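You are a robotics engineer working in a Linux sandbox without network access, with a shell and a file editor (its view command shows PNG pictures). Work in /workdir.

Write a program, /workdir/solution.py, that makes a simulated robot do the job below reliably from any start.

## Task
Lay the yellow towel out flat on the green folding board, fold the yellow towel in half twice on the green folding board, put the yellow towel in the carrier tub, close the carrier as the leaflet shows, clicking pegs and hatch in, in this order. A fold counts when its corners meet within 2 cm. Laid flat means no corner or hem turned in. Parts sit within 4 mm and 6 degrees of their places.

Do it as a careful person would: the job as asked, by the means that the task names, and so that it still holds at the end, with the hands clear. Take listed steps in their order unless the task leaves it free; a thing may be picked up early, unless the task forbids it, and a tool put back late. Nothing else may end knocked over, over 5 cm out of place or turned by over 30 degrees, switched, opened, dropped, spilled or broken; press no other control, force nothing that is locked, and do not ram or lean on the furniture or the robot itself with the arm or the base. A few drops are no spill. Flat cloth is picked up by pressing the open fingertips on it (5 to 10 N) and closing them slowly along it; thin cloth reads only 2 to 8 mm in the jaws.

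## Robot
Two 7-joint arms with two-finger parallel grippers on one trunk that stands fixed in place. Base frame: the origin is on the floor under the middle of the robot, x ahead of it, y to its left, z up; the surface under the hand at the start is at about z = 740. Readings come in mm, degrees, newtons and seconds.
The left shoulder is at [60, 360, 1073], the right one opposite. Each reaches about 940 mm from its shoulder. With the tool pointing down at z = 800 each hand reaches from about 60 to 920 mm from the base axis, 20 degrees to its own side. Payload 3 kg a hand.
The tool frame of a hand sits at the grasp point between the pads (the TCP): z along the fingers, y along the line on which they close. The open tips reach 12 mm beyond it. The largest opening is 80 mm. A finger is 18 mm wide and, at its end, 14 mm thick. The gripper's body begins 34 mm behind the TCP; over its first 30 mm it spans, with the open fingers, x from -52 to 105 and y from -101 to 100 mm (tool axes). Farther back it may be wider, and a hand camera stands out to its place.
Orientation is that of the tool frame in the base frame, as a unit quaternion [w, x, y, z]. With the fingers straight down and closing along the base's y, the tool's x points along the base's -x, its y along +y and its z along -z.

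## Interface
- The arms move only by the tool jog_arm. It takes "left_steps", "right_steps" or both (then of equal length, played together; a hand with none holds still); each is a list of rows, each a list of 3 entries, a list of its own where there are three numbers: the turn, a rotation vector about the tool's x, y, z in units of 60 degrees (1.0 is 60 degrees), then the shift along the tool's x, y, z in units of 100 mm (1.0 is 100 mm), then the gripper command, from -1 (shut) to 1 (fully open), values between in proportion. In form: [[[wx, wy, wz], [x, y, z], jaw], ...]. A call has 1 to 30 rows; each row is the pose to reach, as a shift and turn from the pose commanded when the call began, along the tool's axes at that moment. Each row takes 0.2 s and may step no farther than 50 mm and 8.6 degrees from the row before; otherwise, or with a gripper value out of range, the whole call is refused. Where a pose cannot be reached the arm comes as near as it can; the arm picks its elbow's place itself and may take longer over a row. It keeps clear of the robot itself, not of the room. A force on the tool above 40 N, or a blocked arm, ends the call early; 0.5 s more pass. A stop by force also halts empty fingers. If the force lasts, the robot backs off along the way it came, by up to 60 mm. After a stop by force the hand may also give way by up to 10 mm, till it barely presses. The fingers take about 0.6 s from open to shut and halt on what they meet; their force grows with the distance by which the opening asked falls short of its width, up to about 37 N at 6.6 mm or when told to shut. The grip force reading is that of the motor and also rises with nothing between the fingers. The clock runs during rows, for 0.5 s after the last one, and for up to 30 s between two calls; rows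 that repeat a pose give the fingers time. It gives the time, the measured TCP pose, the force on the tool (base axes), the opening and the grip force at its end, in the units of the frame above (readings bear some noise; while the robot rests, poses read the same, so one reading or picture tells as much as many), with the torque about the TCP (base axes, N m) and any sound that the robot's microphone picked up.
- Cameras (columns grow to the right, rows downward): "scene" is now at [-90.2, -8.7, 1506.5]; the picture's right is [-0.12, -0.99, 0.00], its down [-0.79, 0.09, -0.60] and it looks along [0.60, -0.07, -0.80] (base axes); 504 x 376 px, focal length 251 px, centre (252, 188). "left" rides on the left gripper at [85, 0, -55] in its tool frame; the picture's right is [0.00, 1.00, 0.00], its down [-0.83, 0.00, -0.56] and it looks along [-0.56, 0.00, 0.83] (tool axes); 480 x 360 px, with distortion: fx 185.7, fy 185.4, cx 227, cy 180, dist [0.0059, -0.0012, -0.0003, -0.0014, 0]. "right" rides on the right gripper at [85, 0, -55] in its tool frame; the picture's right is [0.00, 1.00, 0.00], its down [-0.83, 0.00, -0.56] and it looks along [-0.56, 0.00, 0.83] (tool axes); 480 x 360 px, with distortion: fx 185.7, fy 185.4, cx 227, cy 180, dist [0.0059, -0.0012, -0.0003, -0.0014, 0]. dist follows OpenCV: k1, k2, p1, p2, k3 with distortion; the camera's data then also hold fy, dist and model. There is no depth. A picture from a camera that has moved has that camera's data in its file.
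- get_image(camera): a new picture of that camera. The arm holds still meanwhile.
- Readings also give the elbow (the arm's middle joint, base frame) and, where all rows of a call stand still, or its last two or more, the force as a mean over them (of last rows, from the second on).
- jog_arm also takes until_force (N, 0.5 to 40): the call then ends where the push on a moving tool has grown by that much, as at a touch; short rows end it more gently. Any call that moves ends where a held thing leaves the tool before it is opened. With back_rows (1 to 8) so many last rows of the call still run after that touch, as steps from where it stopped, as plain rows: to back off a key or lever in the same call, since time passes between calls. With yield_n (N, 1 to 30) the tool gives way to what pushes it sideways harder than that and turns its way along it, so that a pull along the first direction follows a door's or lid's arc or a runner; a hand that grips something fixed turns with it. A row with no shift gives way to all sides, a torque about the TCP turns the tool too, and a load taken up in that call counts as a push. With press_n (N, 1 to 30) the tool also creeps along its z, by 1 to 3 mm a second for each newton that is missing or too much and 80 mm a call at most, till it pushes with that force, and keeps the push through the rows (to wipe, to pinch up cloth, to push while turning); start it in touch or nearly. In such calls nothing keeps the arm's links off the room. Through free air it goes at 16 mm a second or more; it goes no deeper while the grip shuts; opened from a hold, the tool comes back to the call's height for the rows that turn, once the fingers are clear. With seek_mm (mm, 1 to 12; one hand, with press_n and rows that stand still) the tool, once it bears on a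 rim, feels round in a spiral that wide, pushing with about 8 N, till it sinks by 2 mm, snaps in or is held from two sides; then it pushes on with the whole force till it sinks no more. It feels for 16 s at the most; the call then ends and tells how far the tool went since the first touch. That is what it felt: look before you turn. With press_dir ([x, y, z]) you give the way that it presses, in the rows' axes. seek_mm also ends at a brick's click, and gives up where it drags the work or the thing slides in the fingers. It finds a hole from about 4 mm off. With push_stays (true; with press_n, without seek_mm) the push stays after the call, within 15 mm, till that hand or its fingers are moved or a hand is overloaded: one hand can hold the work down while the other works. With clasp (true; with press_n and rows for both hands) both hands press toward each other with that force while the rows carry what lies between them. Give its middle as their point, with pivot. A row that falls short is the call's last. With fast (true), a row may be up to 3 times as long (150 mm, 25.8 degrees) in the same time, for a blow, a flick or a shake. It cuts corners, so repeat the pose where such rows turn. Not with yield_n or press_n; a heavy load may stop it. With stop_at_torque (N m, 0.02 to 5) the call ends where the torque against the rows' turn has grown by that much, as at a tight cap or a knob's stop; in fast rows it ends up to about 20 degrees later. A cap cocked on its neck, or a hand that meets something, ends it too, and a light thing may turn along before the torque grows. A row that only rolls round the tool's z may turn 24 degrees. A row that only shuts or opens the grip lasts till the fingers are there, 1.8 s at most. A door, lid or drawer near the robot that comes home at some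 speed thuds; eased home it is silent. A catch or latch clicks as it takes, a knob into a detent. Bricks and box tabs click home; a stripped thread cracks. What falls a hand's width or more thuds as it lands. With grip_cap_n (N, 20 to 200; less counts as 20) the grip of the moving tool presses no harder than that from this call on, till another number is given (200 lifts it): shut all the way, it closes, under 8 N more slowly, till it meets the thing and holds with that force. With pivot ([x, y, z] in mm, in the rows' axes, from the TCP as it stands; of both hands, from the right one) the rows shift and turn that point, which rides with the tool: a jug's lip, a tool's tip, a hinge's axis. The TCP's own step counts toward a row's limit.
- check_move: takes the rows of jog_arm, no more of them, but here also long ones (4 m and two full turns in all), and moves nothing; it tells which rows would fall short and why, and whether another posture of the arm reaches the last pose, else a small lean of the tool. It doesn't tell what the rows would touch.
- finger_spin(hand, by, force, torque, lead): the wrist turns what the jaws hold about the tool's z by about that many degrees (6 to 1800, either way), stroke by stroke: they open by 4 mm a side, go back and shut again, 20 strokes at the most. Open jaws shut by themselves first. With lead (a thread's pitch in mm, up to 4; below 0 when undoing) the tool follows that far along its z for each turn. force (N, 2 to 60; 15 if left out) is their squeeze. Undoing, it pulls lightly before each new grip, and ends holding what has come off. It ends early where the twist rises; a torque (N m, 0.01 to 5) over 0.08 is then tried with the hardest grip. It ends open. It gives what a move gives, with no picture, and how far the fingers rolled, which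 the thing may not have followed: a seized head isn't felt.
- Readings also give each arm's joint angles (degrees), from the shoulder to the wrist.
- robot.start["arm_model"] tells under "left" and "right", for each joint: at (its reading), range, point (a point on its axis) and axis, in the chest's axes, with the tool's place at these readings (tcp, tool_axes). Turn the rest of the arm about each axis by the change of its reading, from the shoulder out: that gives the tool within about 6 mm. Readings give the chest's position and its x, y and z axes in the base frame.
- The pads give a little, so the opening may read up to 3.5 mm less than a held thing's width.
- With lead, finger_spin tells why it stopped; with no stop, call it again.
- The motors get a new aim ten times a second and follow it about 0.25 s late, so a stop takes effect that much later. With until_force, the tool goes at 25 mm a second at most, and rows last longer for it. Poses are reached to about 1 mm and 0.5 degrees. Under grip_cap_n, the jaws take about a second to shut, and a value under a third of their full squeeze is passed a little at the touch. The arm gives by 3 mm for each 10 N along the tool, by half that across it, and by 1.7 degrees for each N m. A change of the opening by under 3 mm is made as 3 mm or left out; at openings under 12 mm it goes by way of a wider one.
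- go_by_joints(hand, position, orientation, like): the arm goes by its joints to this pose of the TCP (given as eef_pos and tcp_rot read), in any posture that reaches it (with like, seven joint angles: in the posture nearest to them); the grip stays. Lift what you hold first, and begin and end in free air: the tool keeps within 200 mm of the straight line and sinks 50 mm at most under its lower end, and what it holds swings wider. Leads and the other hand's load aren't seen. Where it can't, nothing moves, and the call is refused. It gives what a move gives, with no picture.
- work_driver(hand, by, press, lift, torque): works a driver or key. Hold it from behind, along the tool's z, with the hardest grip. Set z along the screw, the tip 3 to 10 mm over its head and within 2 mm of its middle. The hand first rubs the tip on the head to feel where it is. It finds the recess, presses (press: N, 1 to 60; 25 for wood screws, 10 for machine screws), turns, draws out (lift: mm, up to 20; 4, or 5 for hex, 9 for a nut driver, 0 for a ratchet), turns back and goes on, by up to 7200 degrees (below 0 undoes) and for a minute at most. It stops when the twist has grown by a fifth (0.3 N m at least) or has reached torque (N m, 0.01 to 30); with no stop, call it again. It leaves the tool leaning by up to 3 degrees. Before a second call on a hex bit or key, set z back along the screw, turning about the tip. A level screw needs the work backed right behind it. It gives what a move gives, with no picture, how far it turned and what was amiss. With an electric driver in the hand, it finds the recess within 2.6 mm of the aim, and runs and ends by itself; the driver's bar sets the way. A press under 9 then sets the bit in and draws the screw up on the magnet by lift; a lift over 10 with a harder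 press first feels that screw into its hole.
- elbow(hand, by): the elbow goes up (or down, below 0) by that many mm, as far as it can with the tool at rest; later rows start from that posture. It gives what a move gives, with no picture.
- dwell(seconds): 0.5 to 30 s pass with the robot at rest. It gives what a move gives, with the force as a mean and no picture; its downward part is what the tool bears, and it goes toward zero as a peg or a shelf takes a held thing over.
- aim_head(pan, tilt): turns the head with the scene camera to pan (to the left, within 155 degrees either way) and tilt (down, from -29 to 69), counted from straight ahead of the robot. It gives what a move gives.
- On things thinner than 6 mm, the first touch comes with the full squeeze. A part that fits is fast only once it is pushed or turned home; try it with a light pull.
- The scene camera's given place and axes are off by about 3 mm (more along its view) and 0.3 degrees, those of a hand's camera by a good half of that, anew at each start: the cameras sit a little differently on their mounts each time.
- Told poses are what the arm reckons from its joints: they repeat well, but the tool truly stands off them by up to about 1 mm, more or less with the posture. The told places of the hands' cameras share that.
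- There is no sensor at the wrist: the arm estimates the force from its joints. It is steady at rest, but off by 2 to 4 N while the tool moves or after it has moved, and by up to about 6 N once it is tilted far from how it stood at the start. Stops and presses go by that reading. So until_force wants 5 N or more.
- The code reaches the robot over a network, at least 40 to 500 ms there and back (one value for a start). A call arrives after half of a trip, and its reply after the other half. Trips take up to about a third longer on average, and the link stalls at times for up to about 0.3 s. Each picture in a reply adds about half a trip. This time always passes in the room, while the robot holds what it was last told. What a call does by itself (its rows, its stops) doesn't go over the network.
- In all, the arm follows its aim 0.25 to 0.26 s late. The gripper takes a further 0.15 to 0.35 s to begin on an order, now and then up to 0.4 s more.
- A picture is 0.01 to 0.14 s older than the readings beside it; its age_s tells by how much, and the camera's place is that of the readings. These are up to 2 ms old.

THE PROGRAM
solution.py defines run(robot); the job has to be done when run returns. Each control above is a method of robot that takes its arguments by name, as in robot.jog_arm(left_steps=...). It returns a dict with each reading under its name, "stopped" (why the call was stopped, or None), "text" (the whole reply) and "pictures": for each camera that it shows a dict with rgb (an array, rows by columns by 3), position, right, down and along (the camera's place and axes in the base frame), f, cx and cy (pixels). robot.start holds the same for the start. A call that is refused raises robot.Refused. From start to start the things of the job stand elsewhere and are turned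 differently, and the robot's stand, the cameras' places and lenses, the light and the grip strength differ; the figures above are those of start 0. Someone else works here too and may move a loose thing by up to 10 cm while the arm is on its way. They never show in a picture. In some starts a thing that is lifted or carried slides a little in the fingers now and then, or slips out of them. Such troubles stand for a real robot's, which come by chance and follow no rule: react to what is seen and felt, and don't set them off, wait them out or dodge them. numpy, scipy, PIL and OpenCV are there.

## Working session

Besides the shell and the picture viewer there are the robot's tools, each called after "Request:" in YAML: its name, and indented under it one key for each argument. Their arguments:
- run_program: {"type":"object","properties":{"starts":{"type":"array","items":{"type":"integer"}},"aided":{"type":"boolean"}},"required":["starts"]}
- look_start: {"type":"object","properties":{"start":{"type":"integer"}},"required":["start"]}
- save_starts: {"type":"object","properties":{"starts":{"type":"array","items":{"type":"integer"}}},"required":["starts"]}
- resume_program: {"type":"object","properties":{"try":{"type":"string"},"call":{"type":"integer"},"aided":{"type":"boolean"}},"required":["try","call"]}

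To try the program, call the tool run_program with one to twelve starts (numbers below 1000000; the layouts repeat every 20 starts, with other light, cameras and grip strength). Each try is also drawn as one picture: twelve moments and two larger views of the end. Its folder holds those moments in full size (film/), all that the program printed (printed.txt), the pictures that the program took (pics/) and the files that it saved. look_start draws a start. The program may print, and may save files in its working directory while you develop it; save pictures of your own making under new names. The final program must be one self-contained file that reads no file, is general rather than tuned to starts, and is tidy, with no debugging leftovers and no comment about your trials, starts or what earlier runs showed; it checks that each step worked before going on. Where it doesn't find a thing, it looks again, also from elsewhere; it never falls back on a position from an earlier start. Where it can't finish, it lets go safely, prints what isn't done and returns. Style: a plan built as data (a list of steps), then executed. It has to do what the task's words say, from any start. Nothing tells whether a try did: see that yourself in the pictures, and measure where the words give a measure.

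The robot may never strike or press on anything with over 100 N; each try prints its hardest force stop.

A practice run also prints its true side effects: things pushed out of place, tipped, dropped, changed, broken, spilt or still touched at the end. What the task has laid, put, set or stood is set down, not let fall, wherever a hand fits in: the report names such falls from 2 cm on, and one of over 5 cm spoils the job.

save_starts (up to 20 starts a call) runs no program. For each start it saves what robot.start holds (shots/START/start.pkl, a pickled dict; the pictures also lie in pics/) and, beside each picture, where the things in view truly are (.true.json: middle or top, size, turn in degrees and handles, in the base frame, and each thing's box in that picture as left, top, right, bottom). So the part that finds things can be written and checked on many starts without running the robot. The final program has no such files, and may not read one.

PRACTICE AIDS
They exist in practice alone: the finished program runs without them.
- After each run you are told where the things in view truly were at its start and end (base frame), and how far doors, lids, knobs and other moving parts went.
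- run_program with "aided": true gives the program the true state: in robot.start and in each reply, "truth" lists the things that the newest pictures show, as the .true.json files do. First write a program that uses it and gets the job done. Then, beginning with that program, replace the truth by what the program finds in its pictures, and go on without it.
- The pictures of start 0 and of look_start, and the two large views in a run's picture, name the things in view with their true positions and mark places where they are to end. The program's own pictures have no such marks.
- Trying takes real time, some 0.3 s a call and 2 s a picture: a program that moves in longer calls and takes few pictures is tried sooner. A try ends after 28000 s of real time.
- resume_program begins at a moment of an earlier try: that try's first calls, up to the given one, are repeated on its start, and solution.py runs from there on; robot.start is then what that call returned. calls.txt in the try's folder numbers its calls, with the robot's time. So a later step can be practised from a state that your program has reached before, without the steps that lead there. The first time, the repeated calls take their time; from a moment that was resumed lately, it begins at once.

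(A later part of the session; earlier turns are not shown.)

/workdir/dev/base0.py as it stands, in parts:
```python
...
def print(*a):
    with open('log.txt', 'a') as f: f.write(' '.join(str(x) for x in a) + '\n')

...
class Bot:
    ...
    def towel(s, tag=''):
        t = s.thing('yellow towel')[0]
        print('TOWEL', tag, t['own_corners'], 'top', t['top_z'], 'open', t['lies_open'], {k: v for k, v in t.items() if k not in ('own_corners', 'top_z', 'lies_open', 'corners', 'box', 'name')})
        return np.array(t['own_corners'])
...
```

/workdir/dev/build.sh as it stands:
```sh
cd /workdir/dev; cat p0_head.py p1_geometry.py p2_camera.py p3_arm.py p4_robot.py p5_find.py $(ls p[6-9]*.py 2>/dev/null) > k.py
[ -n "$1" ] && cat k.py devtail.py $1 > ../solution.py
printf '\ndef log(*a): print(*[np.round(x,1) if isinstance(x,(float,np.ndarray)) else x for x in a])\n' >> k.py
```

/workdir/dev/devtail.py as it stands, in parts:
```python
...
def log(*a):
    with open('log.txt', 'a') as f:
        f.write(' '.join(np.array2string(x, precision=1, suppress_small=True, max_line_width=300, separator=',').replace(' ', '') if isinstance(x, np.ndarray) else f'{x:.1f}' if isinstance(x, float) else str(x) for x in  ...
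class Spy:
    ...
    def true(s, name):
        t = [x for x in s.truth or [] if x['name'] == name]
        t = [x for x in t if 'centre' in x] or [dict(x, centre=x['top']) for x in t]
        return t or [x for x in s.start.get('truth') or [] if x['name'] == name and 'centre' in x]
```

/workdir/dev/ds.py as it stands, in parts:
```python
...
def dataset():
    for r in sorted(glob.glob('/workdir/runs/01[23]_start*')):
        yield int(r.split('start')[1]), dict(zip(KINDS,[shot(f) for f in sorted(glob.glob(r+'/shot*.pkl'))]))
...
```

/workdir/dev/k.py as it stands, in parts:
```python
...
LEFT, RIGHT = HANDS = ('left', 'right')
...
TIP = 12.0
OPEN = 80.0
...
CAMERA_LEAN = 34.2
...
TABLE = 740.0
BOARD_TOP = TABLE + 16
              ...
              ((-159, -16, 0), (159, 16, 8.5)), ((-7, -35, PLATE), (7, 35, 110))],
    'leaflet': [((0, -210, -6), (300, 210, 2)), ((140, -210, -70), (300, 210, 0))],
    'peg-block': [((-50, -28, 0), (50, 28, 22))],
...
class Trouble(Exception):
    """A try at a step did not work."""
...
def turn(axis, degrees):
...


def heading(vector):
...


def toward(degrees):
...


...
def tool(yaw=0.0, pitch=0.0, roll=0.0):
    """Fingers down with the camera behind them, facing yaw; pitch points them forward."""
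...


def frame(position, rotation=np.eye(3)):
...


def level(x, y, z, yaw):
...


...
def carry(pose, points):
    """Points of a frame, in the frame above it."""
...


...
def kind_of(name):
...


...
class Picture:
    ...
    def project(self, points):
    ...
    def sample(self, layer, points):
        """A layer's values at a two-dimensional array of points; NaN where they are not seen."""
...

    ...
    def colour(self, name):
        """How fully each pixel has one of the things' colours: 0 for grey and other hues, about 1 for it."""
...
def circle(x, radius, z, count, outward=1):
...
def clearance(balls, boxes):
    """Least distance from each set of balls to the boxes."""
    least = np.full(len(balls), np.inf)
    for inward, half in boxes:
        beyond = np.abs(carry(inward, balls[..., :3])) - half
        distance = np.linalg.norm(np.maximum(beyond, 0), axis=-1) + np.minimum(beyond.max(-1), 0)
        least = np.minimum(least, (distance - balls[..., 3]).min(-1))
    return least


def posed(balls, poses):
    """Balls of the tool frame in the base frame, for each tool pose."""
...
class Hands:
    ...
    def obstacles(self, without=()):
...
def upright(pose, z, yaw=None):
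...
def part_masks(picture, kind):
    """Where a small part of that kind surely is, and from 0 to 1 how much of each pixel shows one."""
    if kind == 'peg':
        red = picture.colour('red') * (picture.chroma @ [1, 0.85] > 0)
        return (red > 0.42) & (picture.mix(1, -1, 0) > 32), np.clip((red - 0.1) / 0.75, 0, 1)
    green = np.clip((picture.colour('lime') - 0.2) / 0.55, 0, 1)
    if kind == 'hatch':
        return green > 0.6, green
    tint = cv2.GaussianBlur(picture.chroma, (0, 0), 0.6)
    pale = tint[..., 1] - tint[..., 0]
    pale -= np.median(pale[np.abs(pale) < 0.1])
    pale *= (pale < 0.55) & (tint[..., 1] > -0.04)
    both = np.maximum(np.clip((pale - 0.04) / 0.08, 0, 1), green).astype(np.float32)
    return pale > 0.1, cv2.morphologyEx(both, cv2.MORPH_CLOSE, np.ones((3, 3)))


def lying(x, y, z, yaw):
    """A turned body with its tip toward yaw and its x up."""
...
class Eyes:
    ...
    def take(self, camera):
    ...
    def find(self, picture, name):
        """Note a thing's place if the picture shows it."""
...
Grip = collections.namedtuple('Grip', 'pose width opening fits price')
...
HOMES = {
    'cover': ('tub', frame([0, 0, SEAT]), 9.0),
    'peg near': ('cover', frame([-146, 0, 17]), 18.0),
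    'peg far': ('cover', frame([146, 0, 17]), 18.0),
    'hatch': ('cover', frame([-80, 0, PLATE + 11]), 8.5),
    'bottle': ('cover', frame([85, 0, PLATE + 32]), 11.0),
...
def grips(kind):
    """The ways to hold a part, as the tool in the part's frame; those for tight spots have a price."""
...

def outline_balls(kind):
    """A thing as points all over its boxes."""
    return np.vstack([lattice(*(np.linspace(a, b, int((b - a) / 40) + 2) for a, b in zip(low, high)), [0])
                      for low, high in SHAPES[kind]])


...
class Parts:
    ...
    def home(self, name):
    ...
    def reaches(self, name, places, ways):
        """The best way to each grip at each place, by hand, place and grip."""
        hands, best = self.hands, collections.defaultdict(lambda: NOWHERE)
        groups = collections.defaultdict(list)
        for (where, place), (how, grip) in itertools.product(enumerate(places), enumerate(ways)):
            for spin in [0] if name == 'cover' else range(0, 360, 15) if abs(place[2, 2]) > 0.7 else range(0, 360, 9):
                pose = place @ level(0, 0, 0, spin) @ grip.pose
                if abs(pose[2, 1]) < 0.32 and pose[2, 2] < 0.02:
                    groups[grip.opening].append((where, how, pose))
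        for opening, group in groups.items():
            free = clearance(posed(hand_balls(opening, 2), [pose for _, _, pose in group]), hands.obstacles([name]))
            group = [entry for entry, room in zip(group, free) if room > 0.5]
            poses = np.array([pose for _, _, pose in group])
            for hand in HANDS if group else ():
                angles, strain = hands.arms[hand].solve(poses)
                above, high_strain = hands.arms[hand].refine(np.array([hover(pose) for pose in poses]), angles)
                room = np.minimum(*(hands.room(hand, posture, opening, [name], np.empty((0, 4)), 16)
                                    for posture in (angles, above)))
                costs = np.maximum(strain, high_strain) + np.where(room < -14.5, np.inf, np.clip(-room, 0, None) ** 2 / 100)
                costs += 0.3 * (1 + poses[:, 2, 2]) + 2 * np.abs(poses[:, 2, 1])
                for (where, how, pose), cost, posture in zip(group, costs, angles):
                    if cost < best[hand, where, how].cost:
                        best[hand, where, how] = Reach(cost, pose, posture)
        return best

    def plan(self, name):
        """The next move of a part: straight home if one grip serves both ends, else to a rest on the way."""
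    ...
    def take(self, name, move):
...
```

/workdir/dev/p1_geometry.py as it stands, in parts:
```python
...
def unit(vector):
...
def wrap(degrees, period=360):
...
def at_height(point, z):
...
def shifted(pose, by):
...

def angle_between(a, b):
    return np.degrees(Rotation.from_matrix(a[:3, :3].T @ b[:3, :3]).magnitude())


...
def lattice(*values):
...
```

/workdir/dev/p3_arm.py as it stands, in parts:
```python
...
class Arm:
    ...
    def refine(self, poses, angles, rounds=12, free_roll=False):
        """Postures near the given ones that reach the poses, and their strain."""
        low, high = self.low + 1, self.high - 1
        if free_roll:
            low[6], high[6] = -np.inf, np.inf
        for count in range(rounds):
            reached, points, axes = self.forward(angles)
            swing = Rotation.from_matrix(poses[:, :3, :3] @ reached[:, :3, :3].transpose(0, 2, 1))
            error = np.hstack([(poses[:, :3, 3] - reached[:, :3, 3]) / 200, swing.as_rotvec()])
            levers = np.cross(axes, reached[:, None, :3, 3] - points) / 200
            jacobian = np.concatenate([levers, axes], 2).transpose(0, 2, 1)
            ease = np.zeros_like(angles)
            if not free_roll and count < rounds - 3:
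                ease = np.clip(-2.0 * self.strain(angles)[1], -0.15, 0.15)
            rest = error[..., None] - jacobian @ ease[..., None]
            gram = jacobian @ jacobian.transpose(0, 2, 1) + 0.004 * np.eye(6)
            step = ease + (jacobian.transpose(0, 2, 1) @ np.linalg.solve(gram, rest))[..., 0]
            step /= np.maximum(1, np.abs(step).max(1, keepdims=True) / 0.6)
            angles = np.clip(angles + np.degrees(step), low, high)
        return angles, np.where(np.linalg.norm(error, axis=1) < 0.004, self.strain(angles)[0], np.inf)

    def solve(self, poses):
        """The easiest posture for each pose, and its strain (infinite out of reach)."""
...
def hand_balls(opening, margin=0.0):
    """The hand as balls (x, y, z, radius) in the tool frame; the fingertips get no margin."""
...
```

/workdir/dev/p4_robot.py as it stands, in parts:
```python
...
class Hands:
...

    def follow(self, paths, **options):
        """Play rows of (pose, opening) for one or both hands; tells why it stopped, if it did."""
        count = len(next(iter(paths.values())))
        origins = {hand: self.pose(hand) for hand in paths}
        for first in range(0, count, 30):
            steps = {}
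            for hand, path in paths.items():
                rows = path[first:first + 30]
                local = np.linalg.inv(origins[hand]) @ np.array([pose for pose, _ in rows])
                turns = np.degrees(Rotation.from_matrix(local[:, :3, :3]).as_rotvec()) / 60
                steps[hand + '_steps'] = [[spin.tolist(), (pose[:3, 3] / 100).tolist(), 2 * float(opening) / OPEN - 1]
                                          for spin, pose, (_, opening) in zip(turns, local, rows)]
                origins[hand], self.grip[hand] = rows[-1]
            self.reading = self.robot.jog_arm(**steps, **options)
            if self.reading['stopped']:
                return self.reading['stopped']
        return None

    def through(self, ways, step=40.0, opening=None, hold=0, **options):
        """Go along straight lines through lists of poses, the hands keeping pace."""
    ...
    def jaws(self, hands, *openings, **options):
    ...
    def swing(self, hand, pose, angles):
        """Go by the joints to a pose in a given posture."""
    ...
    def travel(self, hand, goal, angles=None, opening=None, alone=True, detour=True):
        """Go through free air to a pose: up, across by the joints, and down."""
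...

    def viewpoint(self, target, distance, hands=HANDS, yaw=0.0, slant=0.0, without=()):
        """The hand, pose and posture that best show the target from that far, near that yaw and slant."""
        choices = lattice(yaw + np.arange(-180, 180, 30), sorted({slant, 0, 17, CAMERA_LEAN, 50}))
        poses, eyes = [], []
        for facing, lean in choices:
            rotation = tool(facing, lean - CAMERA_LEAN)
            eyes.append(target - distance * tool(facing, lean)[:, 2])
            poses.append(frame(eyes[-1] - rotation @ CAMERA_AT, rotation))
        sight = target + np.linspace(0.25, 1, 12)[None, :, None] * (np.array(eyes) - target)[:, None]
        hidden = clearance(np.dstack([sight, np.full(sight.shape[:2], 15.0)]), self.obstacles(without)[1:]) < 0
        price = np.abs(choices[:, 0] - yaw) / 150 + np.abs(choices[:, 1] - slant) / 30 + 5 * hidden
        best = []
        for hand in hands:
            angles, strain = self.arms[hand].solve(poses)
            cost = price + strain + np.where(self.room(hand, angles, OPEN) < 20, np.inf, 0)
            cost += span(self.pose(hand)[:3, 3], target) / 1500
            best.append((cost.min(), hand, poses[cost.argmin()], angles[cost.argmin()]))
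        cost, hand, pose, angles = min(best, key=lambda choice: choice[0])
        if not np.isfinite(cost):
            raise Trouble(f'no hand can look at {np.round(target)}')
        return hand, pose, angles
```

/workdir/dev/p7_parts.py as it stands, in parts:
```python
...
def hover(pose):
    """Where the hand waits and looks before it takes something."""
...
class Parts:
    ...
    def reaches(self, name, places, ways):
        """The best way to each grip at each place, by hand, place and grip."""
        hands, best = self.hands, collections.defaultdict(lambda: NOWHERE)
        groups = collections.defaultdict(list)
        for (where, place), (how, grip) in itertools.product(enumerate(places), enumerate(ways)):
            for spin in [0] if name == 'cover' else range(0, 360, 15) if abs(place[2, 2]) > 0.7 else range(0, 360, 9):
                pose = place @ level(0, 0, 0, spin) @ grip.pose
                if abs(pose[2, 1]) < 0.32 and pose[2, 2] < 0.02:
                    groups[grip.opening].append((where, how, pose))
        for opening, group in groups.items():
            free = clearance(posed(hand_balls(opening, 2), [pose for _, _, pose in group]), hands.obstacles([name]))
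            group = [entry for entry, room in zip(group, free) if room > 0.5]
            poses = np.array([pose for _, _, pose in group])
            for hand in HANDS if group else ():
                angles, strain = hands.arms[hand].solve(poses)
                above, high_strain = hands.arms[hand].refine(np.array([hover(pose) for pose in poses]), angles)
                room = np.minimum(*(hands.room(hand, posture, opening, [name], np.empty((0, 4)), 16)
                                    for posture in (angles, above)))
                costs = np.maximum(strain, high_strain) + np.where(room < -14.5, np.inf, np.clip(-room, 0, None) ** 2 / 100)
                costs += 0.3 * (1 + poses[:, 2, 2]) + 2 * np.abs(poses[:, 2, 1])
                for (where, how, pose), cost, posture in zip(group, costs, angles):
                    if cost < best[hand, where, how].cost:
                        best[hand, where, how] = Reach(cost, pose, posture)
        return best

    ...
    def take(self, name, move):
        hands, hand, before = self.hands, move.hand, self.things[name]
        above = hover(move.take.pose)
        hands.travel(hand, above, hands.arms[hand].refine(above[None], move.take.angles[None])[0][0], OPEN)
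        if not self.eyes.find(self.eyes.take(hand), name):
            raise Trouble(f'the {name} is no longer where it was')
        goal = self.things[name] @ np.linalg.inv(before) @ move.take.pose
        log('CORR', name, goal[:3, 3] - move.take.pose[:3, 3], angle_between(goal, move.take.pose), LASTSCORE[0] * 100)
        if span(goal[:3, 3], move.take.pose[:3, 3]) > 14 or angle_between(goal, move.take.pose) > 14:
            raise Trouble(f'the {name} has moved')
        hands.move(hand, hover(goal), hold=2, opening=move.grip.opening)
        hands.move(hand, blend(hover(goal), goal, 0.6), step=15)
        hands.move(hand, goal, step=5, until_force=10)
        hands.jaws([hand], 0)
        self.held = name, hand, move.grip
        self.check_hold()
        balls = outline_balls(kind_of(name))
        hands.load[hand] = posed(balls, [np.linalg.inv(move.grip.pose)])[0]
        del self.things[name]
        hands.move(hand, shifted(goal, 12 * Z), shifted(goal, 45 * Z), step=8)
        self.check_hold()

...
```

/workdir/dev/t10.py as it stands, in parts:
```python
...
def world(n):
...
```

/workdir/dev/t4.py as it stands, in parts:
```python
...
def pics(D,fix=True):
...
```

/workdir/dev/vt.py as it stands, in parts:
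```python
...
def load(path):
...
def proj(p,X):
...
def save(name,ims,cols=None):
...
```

```bash
cd /workdir/dev; python3 - <<'E'
from vt import *; import json
ims=[]
for n,c in ((16,(734,-164)),(6,(774,193)),(15,(630,-101))):
    for cam in ('scene',):
        p=load(f'/workdir/shots/{n}/pics/000_{cam}.png'); u=proj(p,[*c,757]).astype(int); ims.append(cv2.resize(p['rgb'][max(u[1]-35,0):u[1]+35,u[0]-45:u[0]+45],None,fx=5,fy=5,interpolation=cv2.INTER_CUBIC))
        t=json.load(open(f'/workdir/shots/{n}/pics/000_{cam}.true.json')); t=t['things'] if isinstance(t,dict) else t
        print([x for x in t if x['name'] in('leaflet',)])
save('a',ims,3)
E
```

```text
[{'name': 'leaflet', 'centre': [849.0, -30.0, 873.0], 'size': [420.0, 193.0, 265.0], 'yaw': -90.0, 'tilt': 0, 'foot_top_z': [740.0, 1005.0], 'box': [190, 101, 265, 164]}]
[{'name': 'leaflet', 'centre': [921.0, -74.0, 873.0], 'size': [420.0, 193.0, 265.0], 'yaw': -87.0, 'tilt': 0, 'foot_top_z': [740.0, 1005.0], 'box': [146, 66, 251, 155]}]
[{'name': 'leaflet', 'centre': [799.0, -202.0, 873.0], 'size': [420.0, 193.0, 265.0], 'yaw': -85.0, 'tilt': 0, 'foot_top_z': [740.0, 1005.0], 'box': [185, 82, 284, 161]}]
```

View /workdir/v/a.png

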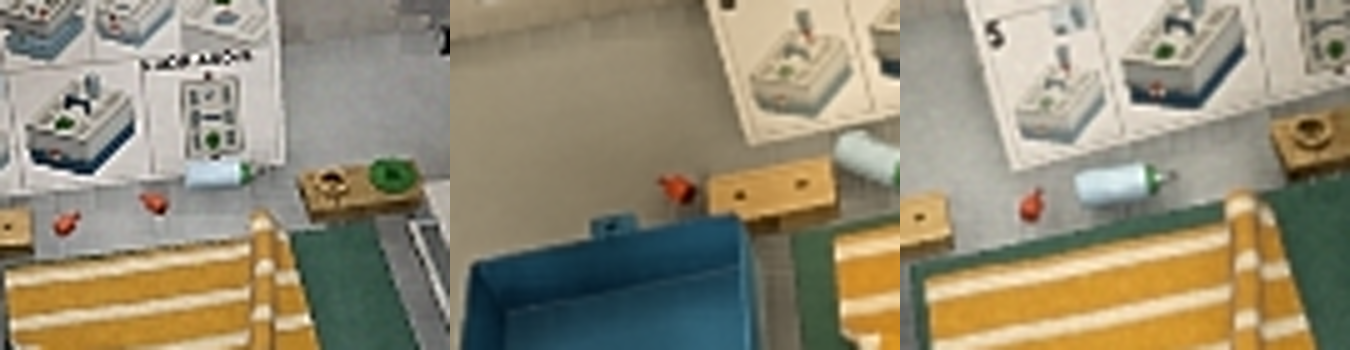

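```bash
cd /workdir/dev; python3 - <<'E'
s=open('p7_parts.py').read()
a=s.index("    if kind == 'peg':\n        ways +="); b=s.index('def outline_balls')
s=s[:a]+'''    for side in (-90, 90):
        if kind == 'bottle':
            ways.append(Grip(frame([17, 0, -5.5], turn(X, side) @ tool(0, -90)), 75, OPEN, False, 3))
        if kind == 'peg':
            for skew, middle, width, price in ((0, -9, 35, 0.3), (20, -8, 35, 1), (-20, -8, 35, 1), (70, 0, 23, 1), (-70, 0, 23, 1)):
                ways += [Grip(frame([rise, 0, middle], turn(X, side + skew) @ tool(0, -90)), width, width + slack, False,
                              price + more) for rise in (3.5, 6) for slack, more in ((18, 0), (9, 0.5))]
    return ways


'''+s[b:]
s=s.replace('''            poses = np.array([pose for _, _, pose in group])
            for hand in HANDS if group else ():
                angles''','''            for hand in HANDS if group else ():
                poses = np.array([pose for _, _, pose in group])
                angles''')
s=s.replace('''            for spin in [0] if name == 'cover' else range(0, 360, 15) if abs(place[2, 2]) > 0.7 else range(0, 360, 9):
                pose = place @ level(0, 0, 0, spin) @ grip.pose
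                if abs(pose[2, 1]) < 0.32 and pose[2, 2] < 0.02:
                    groups[grip.opening].append((where, how, pose))
''','''            poses = place @ spins[::1 if abs(place[2, 2]) < 0.7 else 2] @ grip.pose
            usable = (np.abs(poses[:, 2, 1]) < (0.32 if where == 0 else 0.17)) & (poses[:, 2, 2] < 0.02)
            groups[grip.opening] += [(where, how, pose) for pose in poses[usable]]
''').replace('''        groups = collections.defaultdict(list)
''','''        groups = collections.defaultdict(list)
        spins = np.array([level(0, 0, 0, spin) for spin in ([0] if name == 'cover' else range(0, 360, 9))])
''').replace('''        for opening, group in groups.items():
''','''        for opening, group in filter(lambda item: item[1], groups.items()):
''')
open('p7_parts.py','w').write(s)
s=open('p0_head.py').read()
s=s.replace("'leaflet': [((0, -210, -6), (300, 210, 2)), ((140, -210, -70), (300, 210, 0))],","'leaflet': [((0, -210, -45), (300, 210, 1)), ((140, -210, -90), (300, 210, 0))],")
open('p0_head.py','w').write(s)
s=open('p3_arm.py').read()
s=s.replace('''    for inward, half in boxes:
        beyond = np.abs(carry(inward, balls[..., :3])) - half
        distance = np.linalg.norm(np.maximum(beyond, 0), axis=-1) + np.minimum(beyond.max(-1), 0)
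        least = np.minimum(least, (distance - balls[..., 3]).min(-1))
''','''    centres = balls[..., :3].reshape(-1, 3).T
    for inward, half in boxes:
        beyond = np.abs(inward[:3, :3] @ centres + inward[:3, 3:]) - half[:, None]
        distance = np.sqrt((np.maximum(beyond, 0) ** 2).sum(0)) + np.minimum(beyond.max(0), 0)
        least = np.minimum(least, (distance.reshape(balls.shape[:2]) - balls[..., 3]).min(1))
''')
open('p3_arm.py','w').write(s)
E
sh build.sh; cat > t11.py <<'E'
from t10 import *
import k,cProfile,pstats; k.log=lambda *a:None
np.set_printoptions(precision=1,suppress=True,linewidth=200)
def prep(n,name):
    H,E,P=world(n)
    for x in HOMES:
        if x==name: break
        H.things[x]=P.home(x)
    return H,E,P
for n,name in ((6,'peg near'),(16,'bottle'),(15,'bottle')):
    H,E,P=prep(n,name)
    pr=cProfile.Profile(); pr.enable()
    try: m=P.plan(name); print(n,m.cost,m.grip.width,m.grip.opening,m.take.pose[:3,:3])
    except Trouble: print('FAIL')
    pr.disable()
pstats.Stats(pr).sort_stats('tottime').print_stats(5)
rng=np.random.default_rng(0); bad=0; tot=0
for i in range(150):
    n=rng.choice([x for x in range(20) if x!=2]); name=rng.choice(['peg near','peg far','bottle']); H,E,P=prep(n,name); T=H.things[name]
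    if abs(T[2,2])>.5: continue
    p=T[:3,3]+toward(rng.uniform(0,360))*rng.uniform(40,100); T=H.things[name]=lying(*p,heading(-T[:,2])+rng.uniform(-30,30))
    if clearance(posed(outline_balls(kind_of(name)),[T]),H.obstacles([name])[1:])[0]<8: continue
    tot+=1; b=P.reaches(name,[T],grips(kind_of(name)))
    if not np.isfinite(min([v.cost for v in b.values()],default=np.inf)): bad+=1; print(n,name,p,heading(-T[:,2]))
print(bad,tot)
E
python3 t11.py 2>&1 | grep -v '^$'
```

```text
6 1.6664446581657424 23 41 [[ 0.9  0.4 -0. ]
 [ 0.4 -0.9 -0. ]
 [-0.   0.  -1. ]]
16 3.0122592282924443 75 80.0 [[-1.   0.1  0.2]
 [ 0.1  1.  -0. ]
 [-0.2 -0.  -1. ]]
15 1.5754660145092323 34.0 54.0 [[-0.1 -1.   0.2]
 [-1.   0.1 -0. ]
 [-0.  -0.2 -1. ]]
         408560 function calls (408548 primitive calls) in 2.142 seconds
   Ordered by: internal time
   List reduced from 210 to 5 due to restriction <5>
   ncalls  tottime  percall  cumtime  percall filename:lineno(function)
      336    0.470    0.001    0.673    0.002 /workdir/dev/k.py:377(forward)
       24    0.310    0.013    1.744    0.073 /workdir/dev/k.py:400(refine)
       21    0.233    0.011    0.277    0.013 /workdir/dev/k.py:465(clearance)
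5 peg near [764.1 397.9 750. ] -63.50285996831033
15 peg near [595.5 266.9 750. ] -97.5548172628527
3 peg near [652.6 222.9 750. ] 18.15912423958718
12 peg far [941.4 340.7 750. ] 50.120474151352234
6 peg near [724.6 243.7 750. ] 38.603268623814465
1 peg near [915.3 143.5 750. ] 142.96273545973668
0 peg far [689.2  34.4 750. ] 80.91346058203472
7 48
```

```bash
cd /workdir/dev; python3 - <<'E'
s=open('p3_arm.py').read()
s=s.replace('''            swing = Rotation.from_matrix(poses[:, :3, :3] @ reached[:, :3, :3].transpose(0, 2, 1))
            error = np.hstack([(poses[:, :3, 3] - reached[:, :3, 3]) / 200, swing.as_rotvec()])
''','''            swing = poses[:, :3, :3] @ reached[:, :3, :3].transpose(0, 2, 1)
            error = np.hstack([(poses[:, :3, 3] - reached[:, :3, 3]) / 200, rotation_vectors(swing)])
''')
open('p3_arm.py','w').write(s)
s=open('p1_geometry.py').read()
s=s.replace('''def angle_between(a, b):''','''def rotation_vectors(matrices):
    """Axis times angle, in radians, for many rotations."""
    axes = (matrices - matrices.transpose(0, 2, 1))[:, [2, 0, 1], [1, 2, 0]]
    sines = np.linalg.norm(axes, axis=1) + 1e-12
    return axes * (np.arctan2(sines, np.trace(matrices, axis1=1, axis2=2) - 1) / sines)[:, None]


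def angle_between(a, b):''')
open('p1_geometry.py','w').write(s)
s=open('p4_robot.py').read()
s=s.replace('''    def follow(self''','''    def rate(self, hand, courses, opening, without=()):
        """How awkward and how tight each course of poses is for the empty hand, and the posture to begin it in."""
        courses = np.asarray(courses)
        first, costs = self.arms[hand].solve(courses[:, 0])
        angles, room = first, np.inf
        for poses in courses.transpose(1, 0, 2, 3):
            angles, strain = self.arms[hand].refine(poses, angles)
            costs = np.maximum(costs, strain)
            room = np.minimum(room, self.room(hand, angles, opening, without, np.empty((0, 4)), 16))
        return costs + np.where(room < -14.5, np.inf, np.clip(-room, 0, None) ** 2 / 100), first

    def choose(self, hands, courses, opening, prices=0.0):
        """The best of some courses: the hand, the course's number and the posture to begin it in."""
        rated = {hand: self.rate(hand, courses, opening) for hand in hands}
        cost, hand, number = min((cost, hand, number) for hand in hands
                                 for number, cost in enumerate(rated[hand][0] + prices))
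        log('CHOOSE', hand, number, cost)
        if not np.isfinite(cost):
            raise Trouble(f'there is no room to work at {courses[0][0][:3, 3].round()}')
        return hand, number, rated[hand][1][number]

    def follow(self''')
open('p4_robot.py','w').write(s)
s=open('p7_parts.py').read()
a=s.index("            for hand in HANDS if group else ():"); b=s.index("                for (where, how, pose), cost, posture")
s=s[:a]+'''            for hand in HANDS if group else ():
                courses = np.array([[hover(pose), pose] for _, _, pose in group])
                costs, angles = hands.rate(hand, courses, opening, [name])
                costs += 0.3 * (1 + courses[:, 1, 2, 2]) + 2 * np.abs(courses[:, 1, 2, 1])
'''+s[b:]
s=s.replace('''        above = hover(move.take.pose)
        hands.travel(hand, above, hands.arms[hand].refine(above[None], move.take.angles[None])[0][0], OPEN)''','''        hands.travel(hand, hover(move.take.pose), move.take.angles, OPEN)''')
open('p7_parts.py','w').write(s)
E
cat > p6_towel.py <<'E'


# ---------------------------------------------------------------- the towel

LONG, WIDE, LAYER = 355.0, 255.0, 3.7
NEAR, FAR_SIDE = 0, 2


class Outline:
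    """The towel from above. Sides: near, right, far, left; corner i begins side i, counter-clockwise."""

    def __init__(self, picture, around, z):
        steps = np.arange(-280.0, 280.0)
        grid = carry(around, lattice(steps, steps, [0])).reshape(len(steps), len(steps), 3)
        grid[..., 2] = z
        yellow = picture.sample(picture.colour('yellow'), grid)
        red = picture.sample(picture.rgb[..., 0], grid)
        core = cv2.morphologyEx((yellow > 0.62).astype(np.uint8), cv2.MORPH_OPEN, np.ones((5, 5)))
        count, labels = cv2.connectedComponents(cv2.morphologyEx(core, cv2.MORPH_CLOSE, np.ones((29, 29))))
        if count < 2 or core.sum() < 4000:
            raise Trouble('the towel is not to be seen')
        mask = labels == 1 + np.bincount(labels.ravel())[1:].argmax()
        self.area, self.middle = mask.sum(), grid[mask].mean(0)
        rim = mask & ~(cv2.erode(mask.astype(np.uint8), np.ones((3, 3))) > 0)
        self.hidden = (cv2.dilate(np.isnan(yellow).astype(np.uint8), np.ones((7, 7)))[rim] > 0).mean()
        self.rim = grid[rim]
        self.dark = grid[mask & (core > 0) & (red < 0.72 * np.median(red[core > 0]))]
        yaw = heading(around[:, 0])
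        yaw += wrap(cv2.minAreaRect(self.rim[:, :2].astype(np.float32))[2] - yaw, 90)
        lines = [self.fit_side(toward(yaw + 180 + 90 * side)) for side in range(4)]
        self.normals = np.array([normal for normal, _ in lines])
        self.corners = np.array([[*np.linalg.solve(self.normals[[i - 1, i], :2], [lines[i - 1][1], lines[i][1]]), z]
                                 for i in range(4)])
        self.centre = self.corners.mean(0)
        self.lengths = np.linalg.norm(np.roll(self.corners, -1, 0) - self.corners, axis=1)
        self.lacks = np.array([np.linalg.norm(self.rim - corner, axis=1).min() for corner in self.corners])
        self.ahead = unit(self.normals[2] - self.normals[0])
        self.left = np.cross(Z, self.ahead)

    def fit_side(self, normal):
        """The straight line that most of one side keeps to, as its normal and its distance from the origin."""
        best = (0,)
        for slant in np.arange(-12, 12.1, 0.5):
            tried = turn(Z, slant) @ normal
            depths = self.rim @ tried
            levels = depths.max() - np.arange(0, 20, 0.5)
            votes = np.exp(-((depths - levels[:, None]) / 3.5) ** 2).sum(1)
            best = max(best, (votes.max(), slant, levels[votes.argmax()]))
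        return turn(Z, best[1]) @ normal, best[2]

    def along(self, side, share):
        return self.corners[side] * (1 - share) + self.corners[(side + 1) % 4] * share

    def flap(self, corner):
        """Where a corner that is turned in lies: its proper place mirrored in the crease."""
        point = self.corners[corner]
        inside = (point - self.rim) @ self.normals[[corner - 1, corner]].T
        crease = self.rim[(inside.min(1) > 7) & (np.linalg.norm(self.rim - point, axis=1) < 2 * self.lacks[corner])]
        if len(crease) < 10:
            return None
        normal = np.append(np.linalg.eigh(np.cov(crease[:, :2].T))[1][:, 0], 0)
        return point + 2 * normal * ((crease.mean(0) - point) @ normal)


def arc(start, end, height, count):
    return [start + (end - start) * (1 - np.cos(angle)) / 2 + height * np.sin(angle) * Z
            for angle in np.linspace(0, np.pi, count + 1)[1:]]


def lay(start, way, drop, count):
    """Points along which hanging cloth is drawn out as it is lowered."""
    return [start + way * (share + np.sin(share * np.pi / 2)) / 2 - drop * share * Z
            for share in np.linspace(0, 1, count + 1)[1:]]


class Towel:
    """Smoothing, folding and stowing the towel."""

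    def __init__(self, hands, eyes):
        self.hands, self.eyes, self.things = hands, eyes, hands.things
        self.place = None

    def look(self, layers, base='board'):
        """The outline from straight above, with nothing of it behind the fingers."""
        z = (BOARD_TOP if base == 'board' else TABLE + 4) + LAYER * layers
        if self.place is None:
            self.place = self.things[base][:3, 3]
        for attempt in range(3):
            distance = {1: 310, 2: 270, 4: 210}[layers] + 40 * attempt
            target = at_height(self.place + {1: 50, 2: 0, 4: 0}[layers] * X, z)
            hand, pose, angles = self.hands.viewpoint(target, distance, without=[base], yaws=(-10, 0, 10))
            self.hands.travel(hand, pose, angles, OPEN)
            picture = self.eyes.take(hand)
            self.eyes.find(picture, base)
            shape = Outline(picture, upright(frame(self.place), z, heading(self.things[base][:, 0])), z)
            self.place = shape.centre
            log('SHAPE', shape.corners[:, :2], 'len', shape.lengths, 'lack', shape.lacks, 'hid', shape.hidden * 100, 'area', shape.area / 1000)
            self.eyes.robot.towel()
            if shape.hidden < 0.03:
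                return shape
        raise Trouble('the towel cannot be seen whole')

    def postures(self, hands, points, closing, opening, **options):
        """Choose the hand and how it faces for work along some points, with the jaws closing that way."""
        leans = (0, -12, 12)
        turns = [tool(heading(closing) + side, lean) for lean in leans for side in (-90, 90)]
        courses = [[frame(point, rotation) for point in [points[0] + 45 * Z, *points]] for rotation in turns]
        hand, number, angles = self.hands.choose(hands, courses, opening, np.repeat(np.abs(leans), 2) / 8)
        self.hands.travel(hand, courses[number][0], angles, opening, **options)
        return hand, turns[number]

    def press(self, poses, force):
        """Put the open fingertips on the cloth."""
        if self.hands.through({hand: [shifted(pose, 4 * Z)] for hand, pose in poses.items()}, step=14):
            raise Trouble('something is in the way above the towel')
        self.hands.follow({hand: [(self.hands.pose(hand), self.hands.grip[hand])] * 6 for hand in poses}, press_n=force)

    def gather(self, paths, force):
        """Shut the jaws along the cloth; a stop on the way only means that the cloth gave."""
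        for _ in range(5):
            if not self.hands.follow(paths, press_n=force):
                return
            widest = max(self.hands.opening(hand) for hand in paths)
            for hand, path in paths.items():
                path = [row for row in path if row[1] < widest - 1] or path[-3:]
                paths[hand] = [(shifted(pose, (self.hands.pose(hand) - path[0][0])[2, 3] * Z), opening)
                               for pose, opening in path]

    def pinch(self, poses, force):
        self.press(poses, force)
        openings = [*np.arange(self.hands.grip[next(iter(poses))] - 3.5, 0, -3.5), 0, 0, 0, 0]
        self.gather({hand: [(self.hands.pose(hand), opening) for opening in openings] for hand in poses}, force)

    def check_hold(self, hands, least):
        if any(self.hands.opening(hand) < least for hand in hands):
            raise Trouble('the towel is not in the jaws')

    def sweep(self, ways):
        """Carry cloth through points, one row for each."""
        stopped = self.hands.follow({hand: [(frame(point, rotation), 0) for point in points]
                                     for hand, (points, rotation) in ways.items()})
        if stopped:
            raise Trouble(f'with the towel, the hand was {stopped}')

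    def let_go(self, hands, openings, away=0.0):
        self.hands.jaws(hands, *openings)
        self.hands.through({hand: [shifted(self.hands.pose(hand), away + rise * Z) for rise in (30, 70)]
                            for hand in hands}, step=15)

    def pull(self, shape, side, share, distance):
        """Drag one side outward under the open fingertips."""
        out = shape.normals[side]
        start = at_height(shape.along(side, share) - 14 * out, BOARD_TOP + LAYER + TIP)
        log('PULL', side, share, distance)
        hand, rotation = self.postures(HANDS, [start, start + distance * out], np.cross(Z, out), OPEN)
        self.press({hand: frame(start, rotation)}, 6)
        self.hands.through({hand: [shifted(self.hands.pose(hand), distance * out)]}, step=6, press_n=6)
        self.hands.move(hand, shifted(self.hands.pose(hand), 50 * Z), step=15)

    def turn_out(self, shape, corner):
        """Pinch a corner that is turned in and lay it in its place."""
        tip = shape.flap(corner)
        out = unit(shape.corners[corner] - tip)
        start = at_height(tip + 10 * out, BOARD_TOP + 2 * LAYER + TIP)
        way = shape.corners[corner] - tip - 20 * out
        log('FLAP', corner, tip)
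        hand, rotation = self.postures(HANDS, [start, start + way + 10 * Z], out, 30)
        self.pinch({hand: frame(start, rotation)}, 6)
        start = self.hands.pose(hand)[:3, 3]
        if self.hands.opening(hand) > 1.2:
            rises = ((0, 25), (0.5, 55), (1, 10))
            self.hands.through({hand: [frame(start + share * way + rise * Z, rotation) for share, rise in rises]}, step=15)
        self.let_go([hand], [40] * 4, 10 * out)

    def lay_flat(self):
        for _ in range(9):
            shape = self.look(1)
            board = self.things['board']
            short = np.array([LONG, WIDE, LONG, WIDE]) - shape.lengths
            flaps = [corner for corner in range(4) if shape.lacks[corner] > 14 and shape.flap(corner) is not None]
            local = carry(np.linalg.inv(board), shape.corners)[:, :2]
            over = np.array([-local[:, 0].min() - 150, -local[:, 1].min() - 205,
                             local[:, 0].max() - 150, local[:, 1].max() - 205])
            if short.max() > 9:
                end = short.argmax()
                ridge = shape.dark.mean(0) if len(shape.dark) else shape.centre
                side = max(((end + 1) % 4, (end - 1) % 4), key=lambda side: (ridge - shape.centre) @ shape.normals[side])
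                uneven = np.clip((short[end] - short[end - 2]) / short[end], 0, 1)
                self.pull(shape, side, 0.5 + uneven * (0.25 if side == (end - 1) % 4 else -0.25), short[end] + 6)
            elif flaps:
                self.turn_out(shape, flaps[0])
            elif over.max() > -3:
                side = (over.argmax() + 2) % 4
                self.pull(shape, side, 0.5, (over.max() - over[side]) / 2)
            else:
                return shape
        raise Trouble('the towel does not come to lie flat')

    def end_poses(self, edge, inward, rotation, layers, wide, most):
        """The closing of a grasp over an edge: the inner finger pins the stack, the outer one shoves from the board."""
        thick, side = layers * LAYER + 0.2, np.sign(rotation[:, 1] @ inward)
        inner = at_height(edge + (wide - 9) * inward, BOARD_TOP + thick)
        rows = []
        for opening in [*np.arange(wide, 0, -3.5), 0, 0, 0]:
            gap = max(opening, 16 + 2 * layers)
            rolled = turn(np.cross(inward, Z), min(most, np.degrees(np.arcsin(thick / (gap + 14))))) @ rotation
            rows.append((frame(inner - rolled @ [0, side * gap / 2, TIP], rolled), opening))
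        return rows

    def take_edge(self, hands, edge, inward, layers, wide, most, ends):
        """Grasp all layers at an edge; ends gives, for a way of facing, the poses that the hand has to reach next."""
        leans = (0, -8, 8)
        turns = [tool(heading(inward) + side, lean) for lean in leans for side in (-90, 90)]
        options = [self.end_poses(edge, inward, rotation, layers, wide, most) for rotation in turns]
        courses = [[shifted(rows[0][0], 50 * Z), *(shifted(rows[at][0], 4 * Z) for at in (0, -1)), *ends(rotation)]
                   for rows, rotation in zip(options, turns)]
        hand, number, angles = self.hands.choose(hands, courses, 40, np.repeat(np.abs(leans), 2) / 5)
        rows = options[number]
        self.hands.travel(hand, courses[number][0], angles, wide)
        self.press({hand: rows[0][0]}, 7)
        sunk = (self.hands.pose(hand) - rows[0][0])[2, 3] * Z
        self.gather({hand: [(shifted(pose, sunk), opening) for pose, opening in rows[1:]]}, 7)
        self.check_hold([hand], 2.7 * layers)
        return hand, turns[number]

    def fold_once(self, shape):
        """Lift the towel by its long middle line with both hands, and lay the two hanging halves down together."""
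        board, ahead, left = self.things['board'], shape.ahead, shape.left
        points = {LEFT: shape.along(3, 0.5) - 28 * left, RIGHT: shape.along(1, 0.5) + 28 * left}
        points = {hand: at_height(point, BOARD_TOP + LAYER + TIP) for hand, point in points.items()}
        for shift in range(0, 41, 5):
            move = at_height(carry(board, [50, shift, 0]) - shape.centre, 0)
            rows = self.end_poses(shape.along(1, 0.5) + move - 72 * ahead, left, tool(heading(ahead)), 2, 60, 13)
            if clearance(posed(hand_balls(40), [pose for pose, _ in rows]), self.hands.obstacles(['board'])[1:]).min() > 14:
                break
        log('SHIFT', shift)
        turns = {hand: self.postures([hand], [point, point + move + 6 * Z], ahead, 44, alone=False)[1]
                 for hand, point in points.items()}
        self.pinch({hand: frame(point, turns[hand]) for hand, point in points.items()}, 7)
        self.check_hold(HANDS, 3)
        ways = {}
        for hand, point in points.items():
            start, top = self.hands.pose(hand)[:3, 3], at_height(point + move - 145 * ahead, BOARD_TOP + TIP + 135)
            touched = top + 35 * ahead - 22 * Z
            ways[hand] = ([*np.linspace(start, start + 135 * Z, 8)[1:], *np.linspace(start + 135 * Z, top, 7)[1:],
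                           *np.linspace(top, touched, 5)[1:], *lay(touched, 110 * ahead, 103, 14)], turns[hand])
        self.sweep(ways)
        self.check_hold(HANDS, 3)
        self.let_go(HANDS, (12, 24, 36, 36, 36))
        self.place = carry(board, [-14, shift, 0])

    def fold_twice(self, shape):
        """Take both layers at the right end and lay them on the left end."""
        inward = unit(shape.along(3, 0.5) - shape.along(1, 0.5))
        edge = shape.corners[1] + 55 * unit(shape.corners[2] - shape.corners[1])
        goal = at_height(shape.corners[0] + 55 * unit(shape.corners[3] - shape.corners[0]) - 50 * inward, BOARD_TOP + 36)
        hand, rotation = self.take_edge(HANDS, edge, inward, 2, 60, 13, lambda rotation: [frame(goal, rotation)])
        start = self.hands.pose(hand)[:3, 3]
        points = arc(start, goal, 115, 24)
        self.hands.move(hand, frame(points[1], rotation), step=10)
        self.sweep({hand: (points[2:], rotation)})
        self.check_hold([hand], 5)
        self.let_go([hand], (20, 35, 45, 45, 45))
        self.place = shape.centre + LONG / 4 * inward

    def stow(self, shape, inset=60):
        """Take all four layers at the open edge, and draw the hanging towel out on the floor of the tub."""
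        tub, inward = self.things['tub'], -shape.normals[0]
        along = unit(shape.corners[1] - shape.corners[0])
        edge = shape.corners[0] + inset * along
        quarter = turn(Z, heading(tub[:, 0]) + 90 - heading(inward))
        top = carry(tub, [inset - shape.lengths[0] / 2, 55, 106])
        hand, rotation = self.take_edge(HANDS, edge, inward, 4, 62, 20, lambda rotation: [
            frame(top + 80 * Z, quarter @ rotation), frame(carry(tub, [0, 0, 60]), quarter @ rotation)])
        start = self.hands.pose(hand)[:3, 3]
        self.hands.move(hand, *(frame(start + way * inward + rise * Z, rotation)
                                for way, rise in ((10, 30), (50, 90), (70, 150))), step=15)
        self.check_hold([hand], 10)
        self.hands.move(hand, frame(at_height(top, start[2] + 150), quarter @ rotation), step=25)
        self.hands.move(hand, frame(top, quarter @ rotation), step=15)
        self.sweep({hand: (lay(top, -78 * tub[:3, 1], 62, 10), quarter @ rotation)})
        self.check_hold([hand], 10)
        self.let_go([hand], (25, 35, 45, 50, 50), -15 * tub[:3, 1])
        self.place = tub[:3, 3]
E
python3 - <<'E'
s=open('/workdir/dev/p4_robot.py').read()
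s=s.replace('''    def viewpoint(self, target, distance, hands=HANDS, yaw=0.0, slant=0.0, without=()):
        """The hand, pose and posture that best show the target from that far, near that yaw and slant."""
        choices = lattice(yaw + np.arange(-180, 180, 30), sorted({slant, 0, 17, CAMERA_LEAN, 50}))''','''    def viewpoint(self, target, distance, hands=HANDS, slant=0.0, without=(), yaws=range(-180, 180, 30)):
        """The hand, pose and posture that best show the target from that far, near that slant."""
        choices = lattice(yaws, (0, 17, CAMERA_LEAN, 50))''').replace("np.abs(choices[:, 0] - yaw) / 150","np.abs(choices[:, 0]) / 150")
open('/workdir/dev/p4_robot.py','w').write(s)
s=open('/workdir/dev/devtail.py').read()
s+='''    def towel(s):
        t = [x for x in s.truth or [] if x['name'] == 'yellow towel' and 'own_corners' in x]
        if t:
            C = np.array(t[0]['own_corners']); d = lambda i, j: round(float(np.linalg.norm((C[i] - C[j])[:2])), 1)
            log('TRUE nl,nr,fr,fl', C[[2, 3, 0, 1]].round().astype(int), 'gap1', d(1, 2), d(0, 3), 'gap2', max(d(i, j) for i in range(4) for j in range(4)), 'top', t[0].get('top_z'), 'open', t[0].get('lies_open'))
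'''
open('/workdir/dev/devtail.py','w').write(s)
E
sh build.sh; cat > t12.py <<'E'
from t4 import *
ims=[]
for n,D in dataset():
    P=pics(D); p=P['towel']; t=[x for x in D['towel']['truth'] if 'own_corners' in x][0]; C=np.array(t['own_corners'])
    o=Outline(p,level(*t['centre'][:2],760,0),760)
    print(n,'len',o.lengths,'lack',o.lacks,'hid %.2f'%o.hidden,'flap err',(o.flap(0)-C[2])[:2],'c',(o.corners[1:]-C[[3,0,1]])[:,:2].ravel(),'dark',(o.dark.mean(0)-o.centre)[:2],len(o.dark))
    if len(ims)<4:
        im=(p.rgb*p.white-4).clip(0,255).astype(np.uint8); cv2.polylines(im,[p.project(o.corners).astype(np.int32)],True,(255,0,255)); cv2.circle(im,tuple(p.project(o.flap(0)).astype(int).tolist()),3,(0,0,255))
        for u in p.project(o.rim).astype(int): im[u[1],u[0]]=(0,255,255)
        ims.append(im)
save('a',ims,2)
E
python3 t12.py
```

```text
21 len [292.5 254.9 308.3 235. ] lack [68.5 22.7 39.  54.9] hid 0.16 flap err [17.2 12.9] c [ -8.4   4.3 -10.6   2.    2.8   5.3] dark [ -0.4 -17.4] 1526
28 len [303.1 254.4 302.5 233.3] lack [76.9 22.7 36.3 39.5] hid 0.15 flap err [22.4 11.2] c [-11.7   3.2 -15.3  -0.3   0.4  -1.9] dark [-11.1 -44.4] 889
107 len [299.2 256.7 305.  233.1] lack [74.2 23.1 41.6 43.9] hid 0.16 flap err [20.9 11.9] c [-10.1   4.4 -11.5  -1.1   0.9  -0.1] dark [ 44.5 -10.7] 2066
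132 len [295.8 253.9 305.3 230.7] lack [71.1 22.9 39.7 51.2] hid 0.15 flap err [17.7 13.7] c [-11.    4.8 -15.1   0.7  -1.8   1. ] dark [34.5 31.7] 2898
153 len [298.5 255.6 304.1 232.1] lack [73.4 22.3 39.5 45.8] hid 0.15 flap err [19.7 11.4] c [-10.3   3.4 -12.7   0.5  -1.2   0.6] dark [ -6.5 -11. ] 1298
175 len [293.7 257.4 307.2 232. ] lack [68.1 23.4 39.1 55.7] hid 0.18 flap err [13.9 11.2] c [-12.4   2.8 -13.2  -0.1  -1.3   1.9] dark [-10.6 -38. ] 1556
198 len [298.9 255.7 306.7 232.2] lack [73.4 22.  41.9 51. ] hid 0.15 flap err [23.4 11.1] c [ -9.3   2.5 -10.5  -2.9   1.9  -1.3] dark [29.5 84.7] 1075
219 len [294.2 256.3 305.9 233.3] lack [70.4 23.3 39.8 50.4] hid 0.14 flap err [16.  11.3] c [-12.6   3.4 -14.3  -1.8   0.3   0.1] dark [  5.9 -50.3] 1199
23 len [293.7 253.7 307.5 233.5] lack [68.6 22.6 43.8 56. ] hid 0.15 flap err [16.   9.8] c [ -9.6   0.2 -13.9  -2.8   0.9   0.7] dark [-18.4 -26.8] 1070
44 len [295.  255.4 307.  234.9] lack [71.3 22.4 41.  54.9] hid 0.15 flap err [17.6  9.3] c [ -9.9   2.2 -12.5  -3.    1.8  -0.1] dark [-0.8 -9.7] 1601
65 len [295.8 255.6 305.5 235.1] lack [70.6 22.5 39.4 52. ] hid 0.14 flap err [15.4  9.8] c [-11.5   0.7 -13.9  -2.4   0.9  -0.9] dark [ 34.2 -12.9] 2222
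86 len [295.3 256.2 305.  233.1] lack [70.4 22.5 40.8 60.7] hid 0.16 flap err [15.9  9.9] c [-11.5   3.  -12.7  -0.8  -0.3  -1.1] dark [ -3.1 -43.4] 818
```

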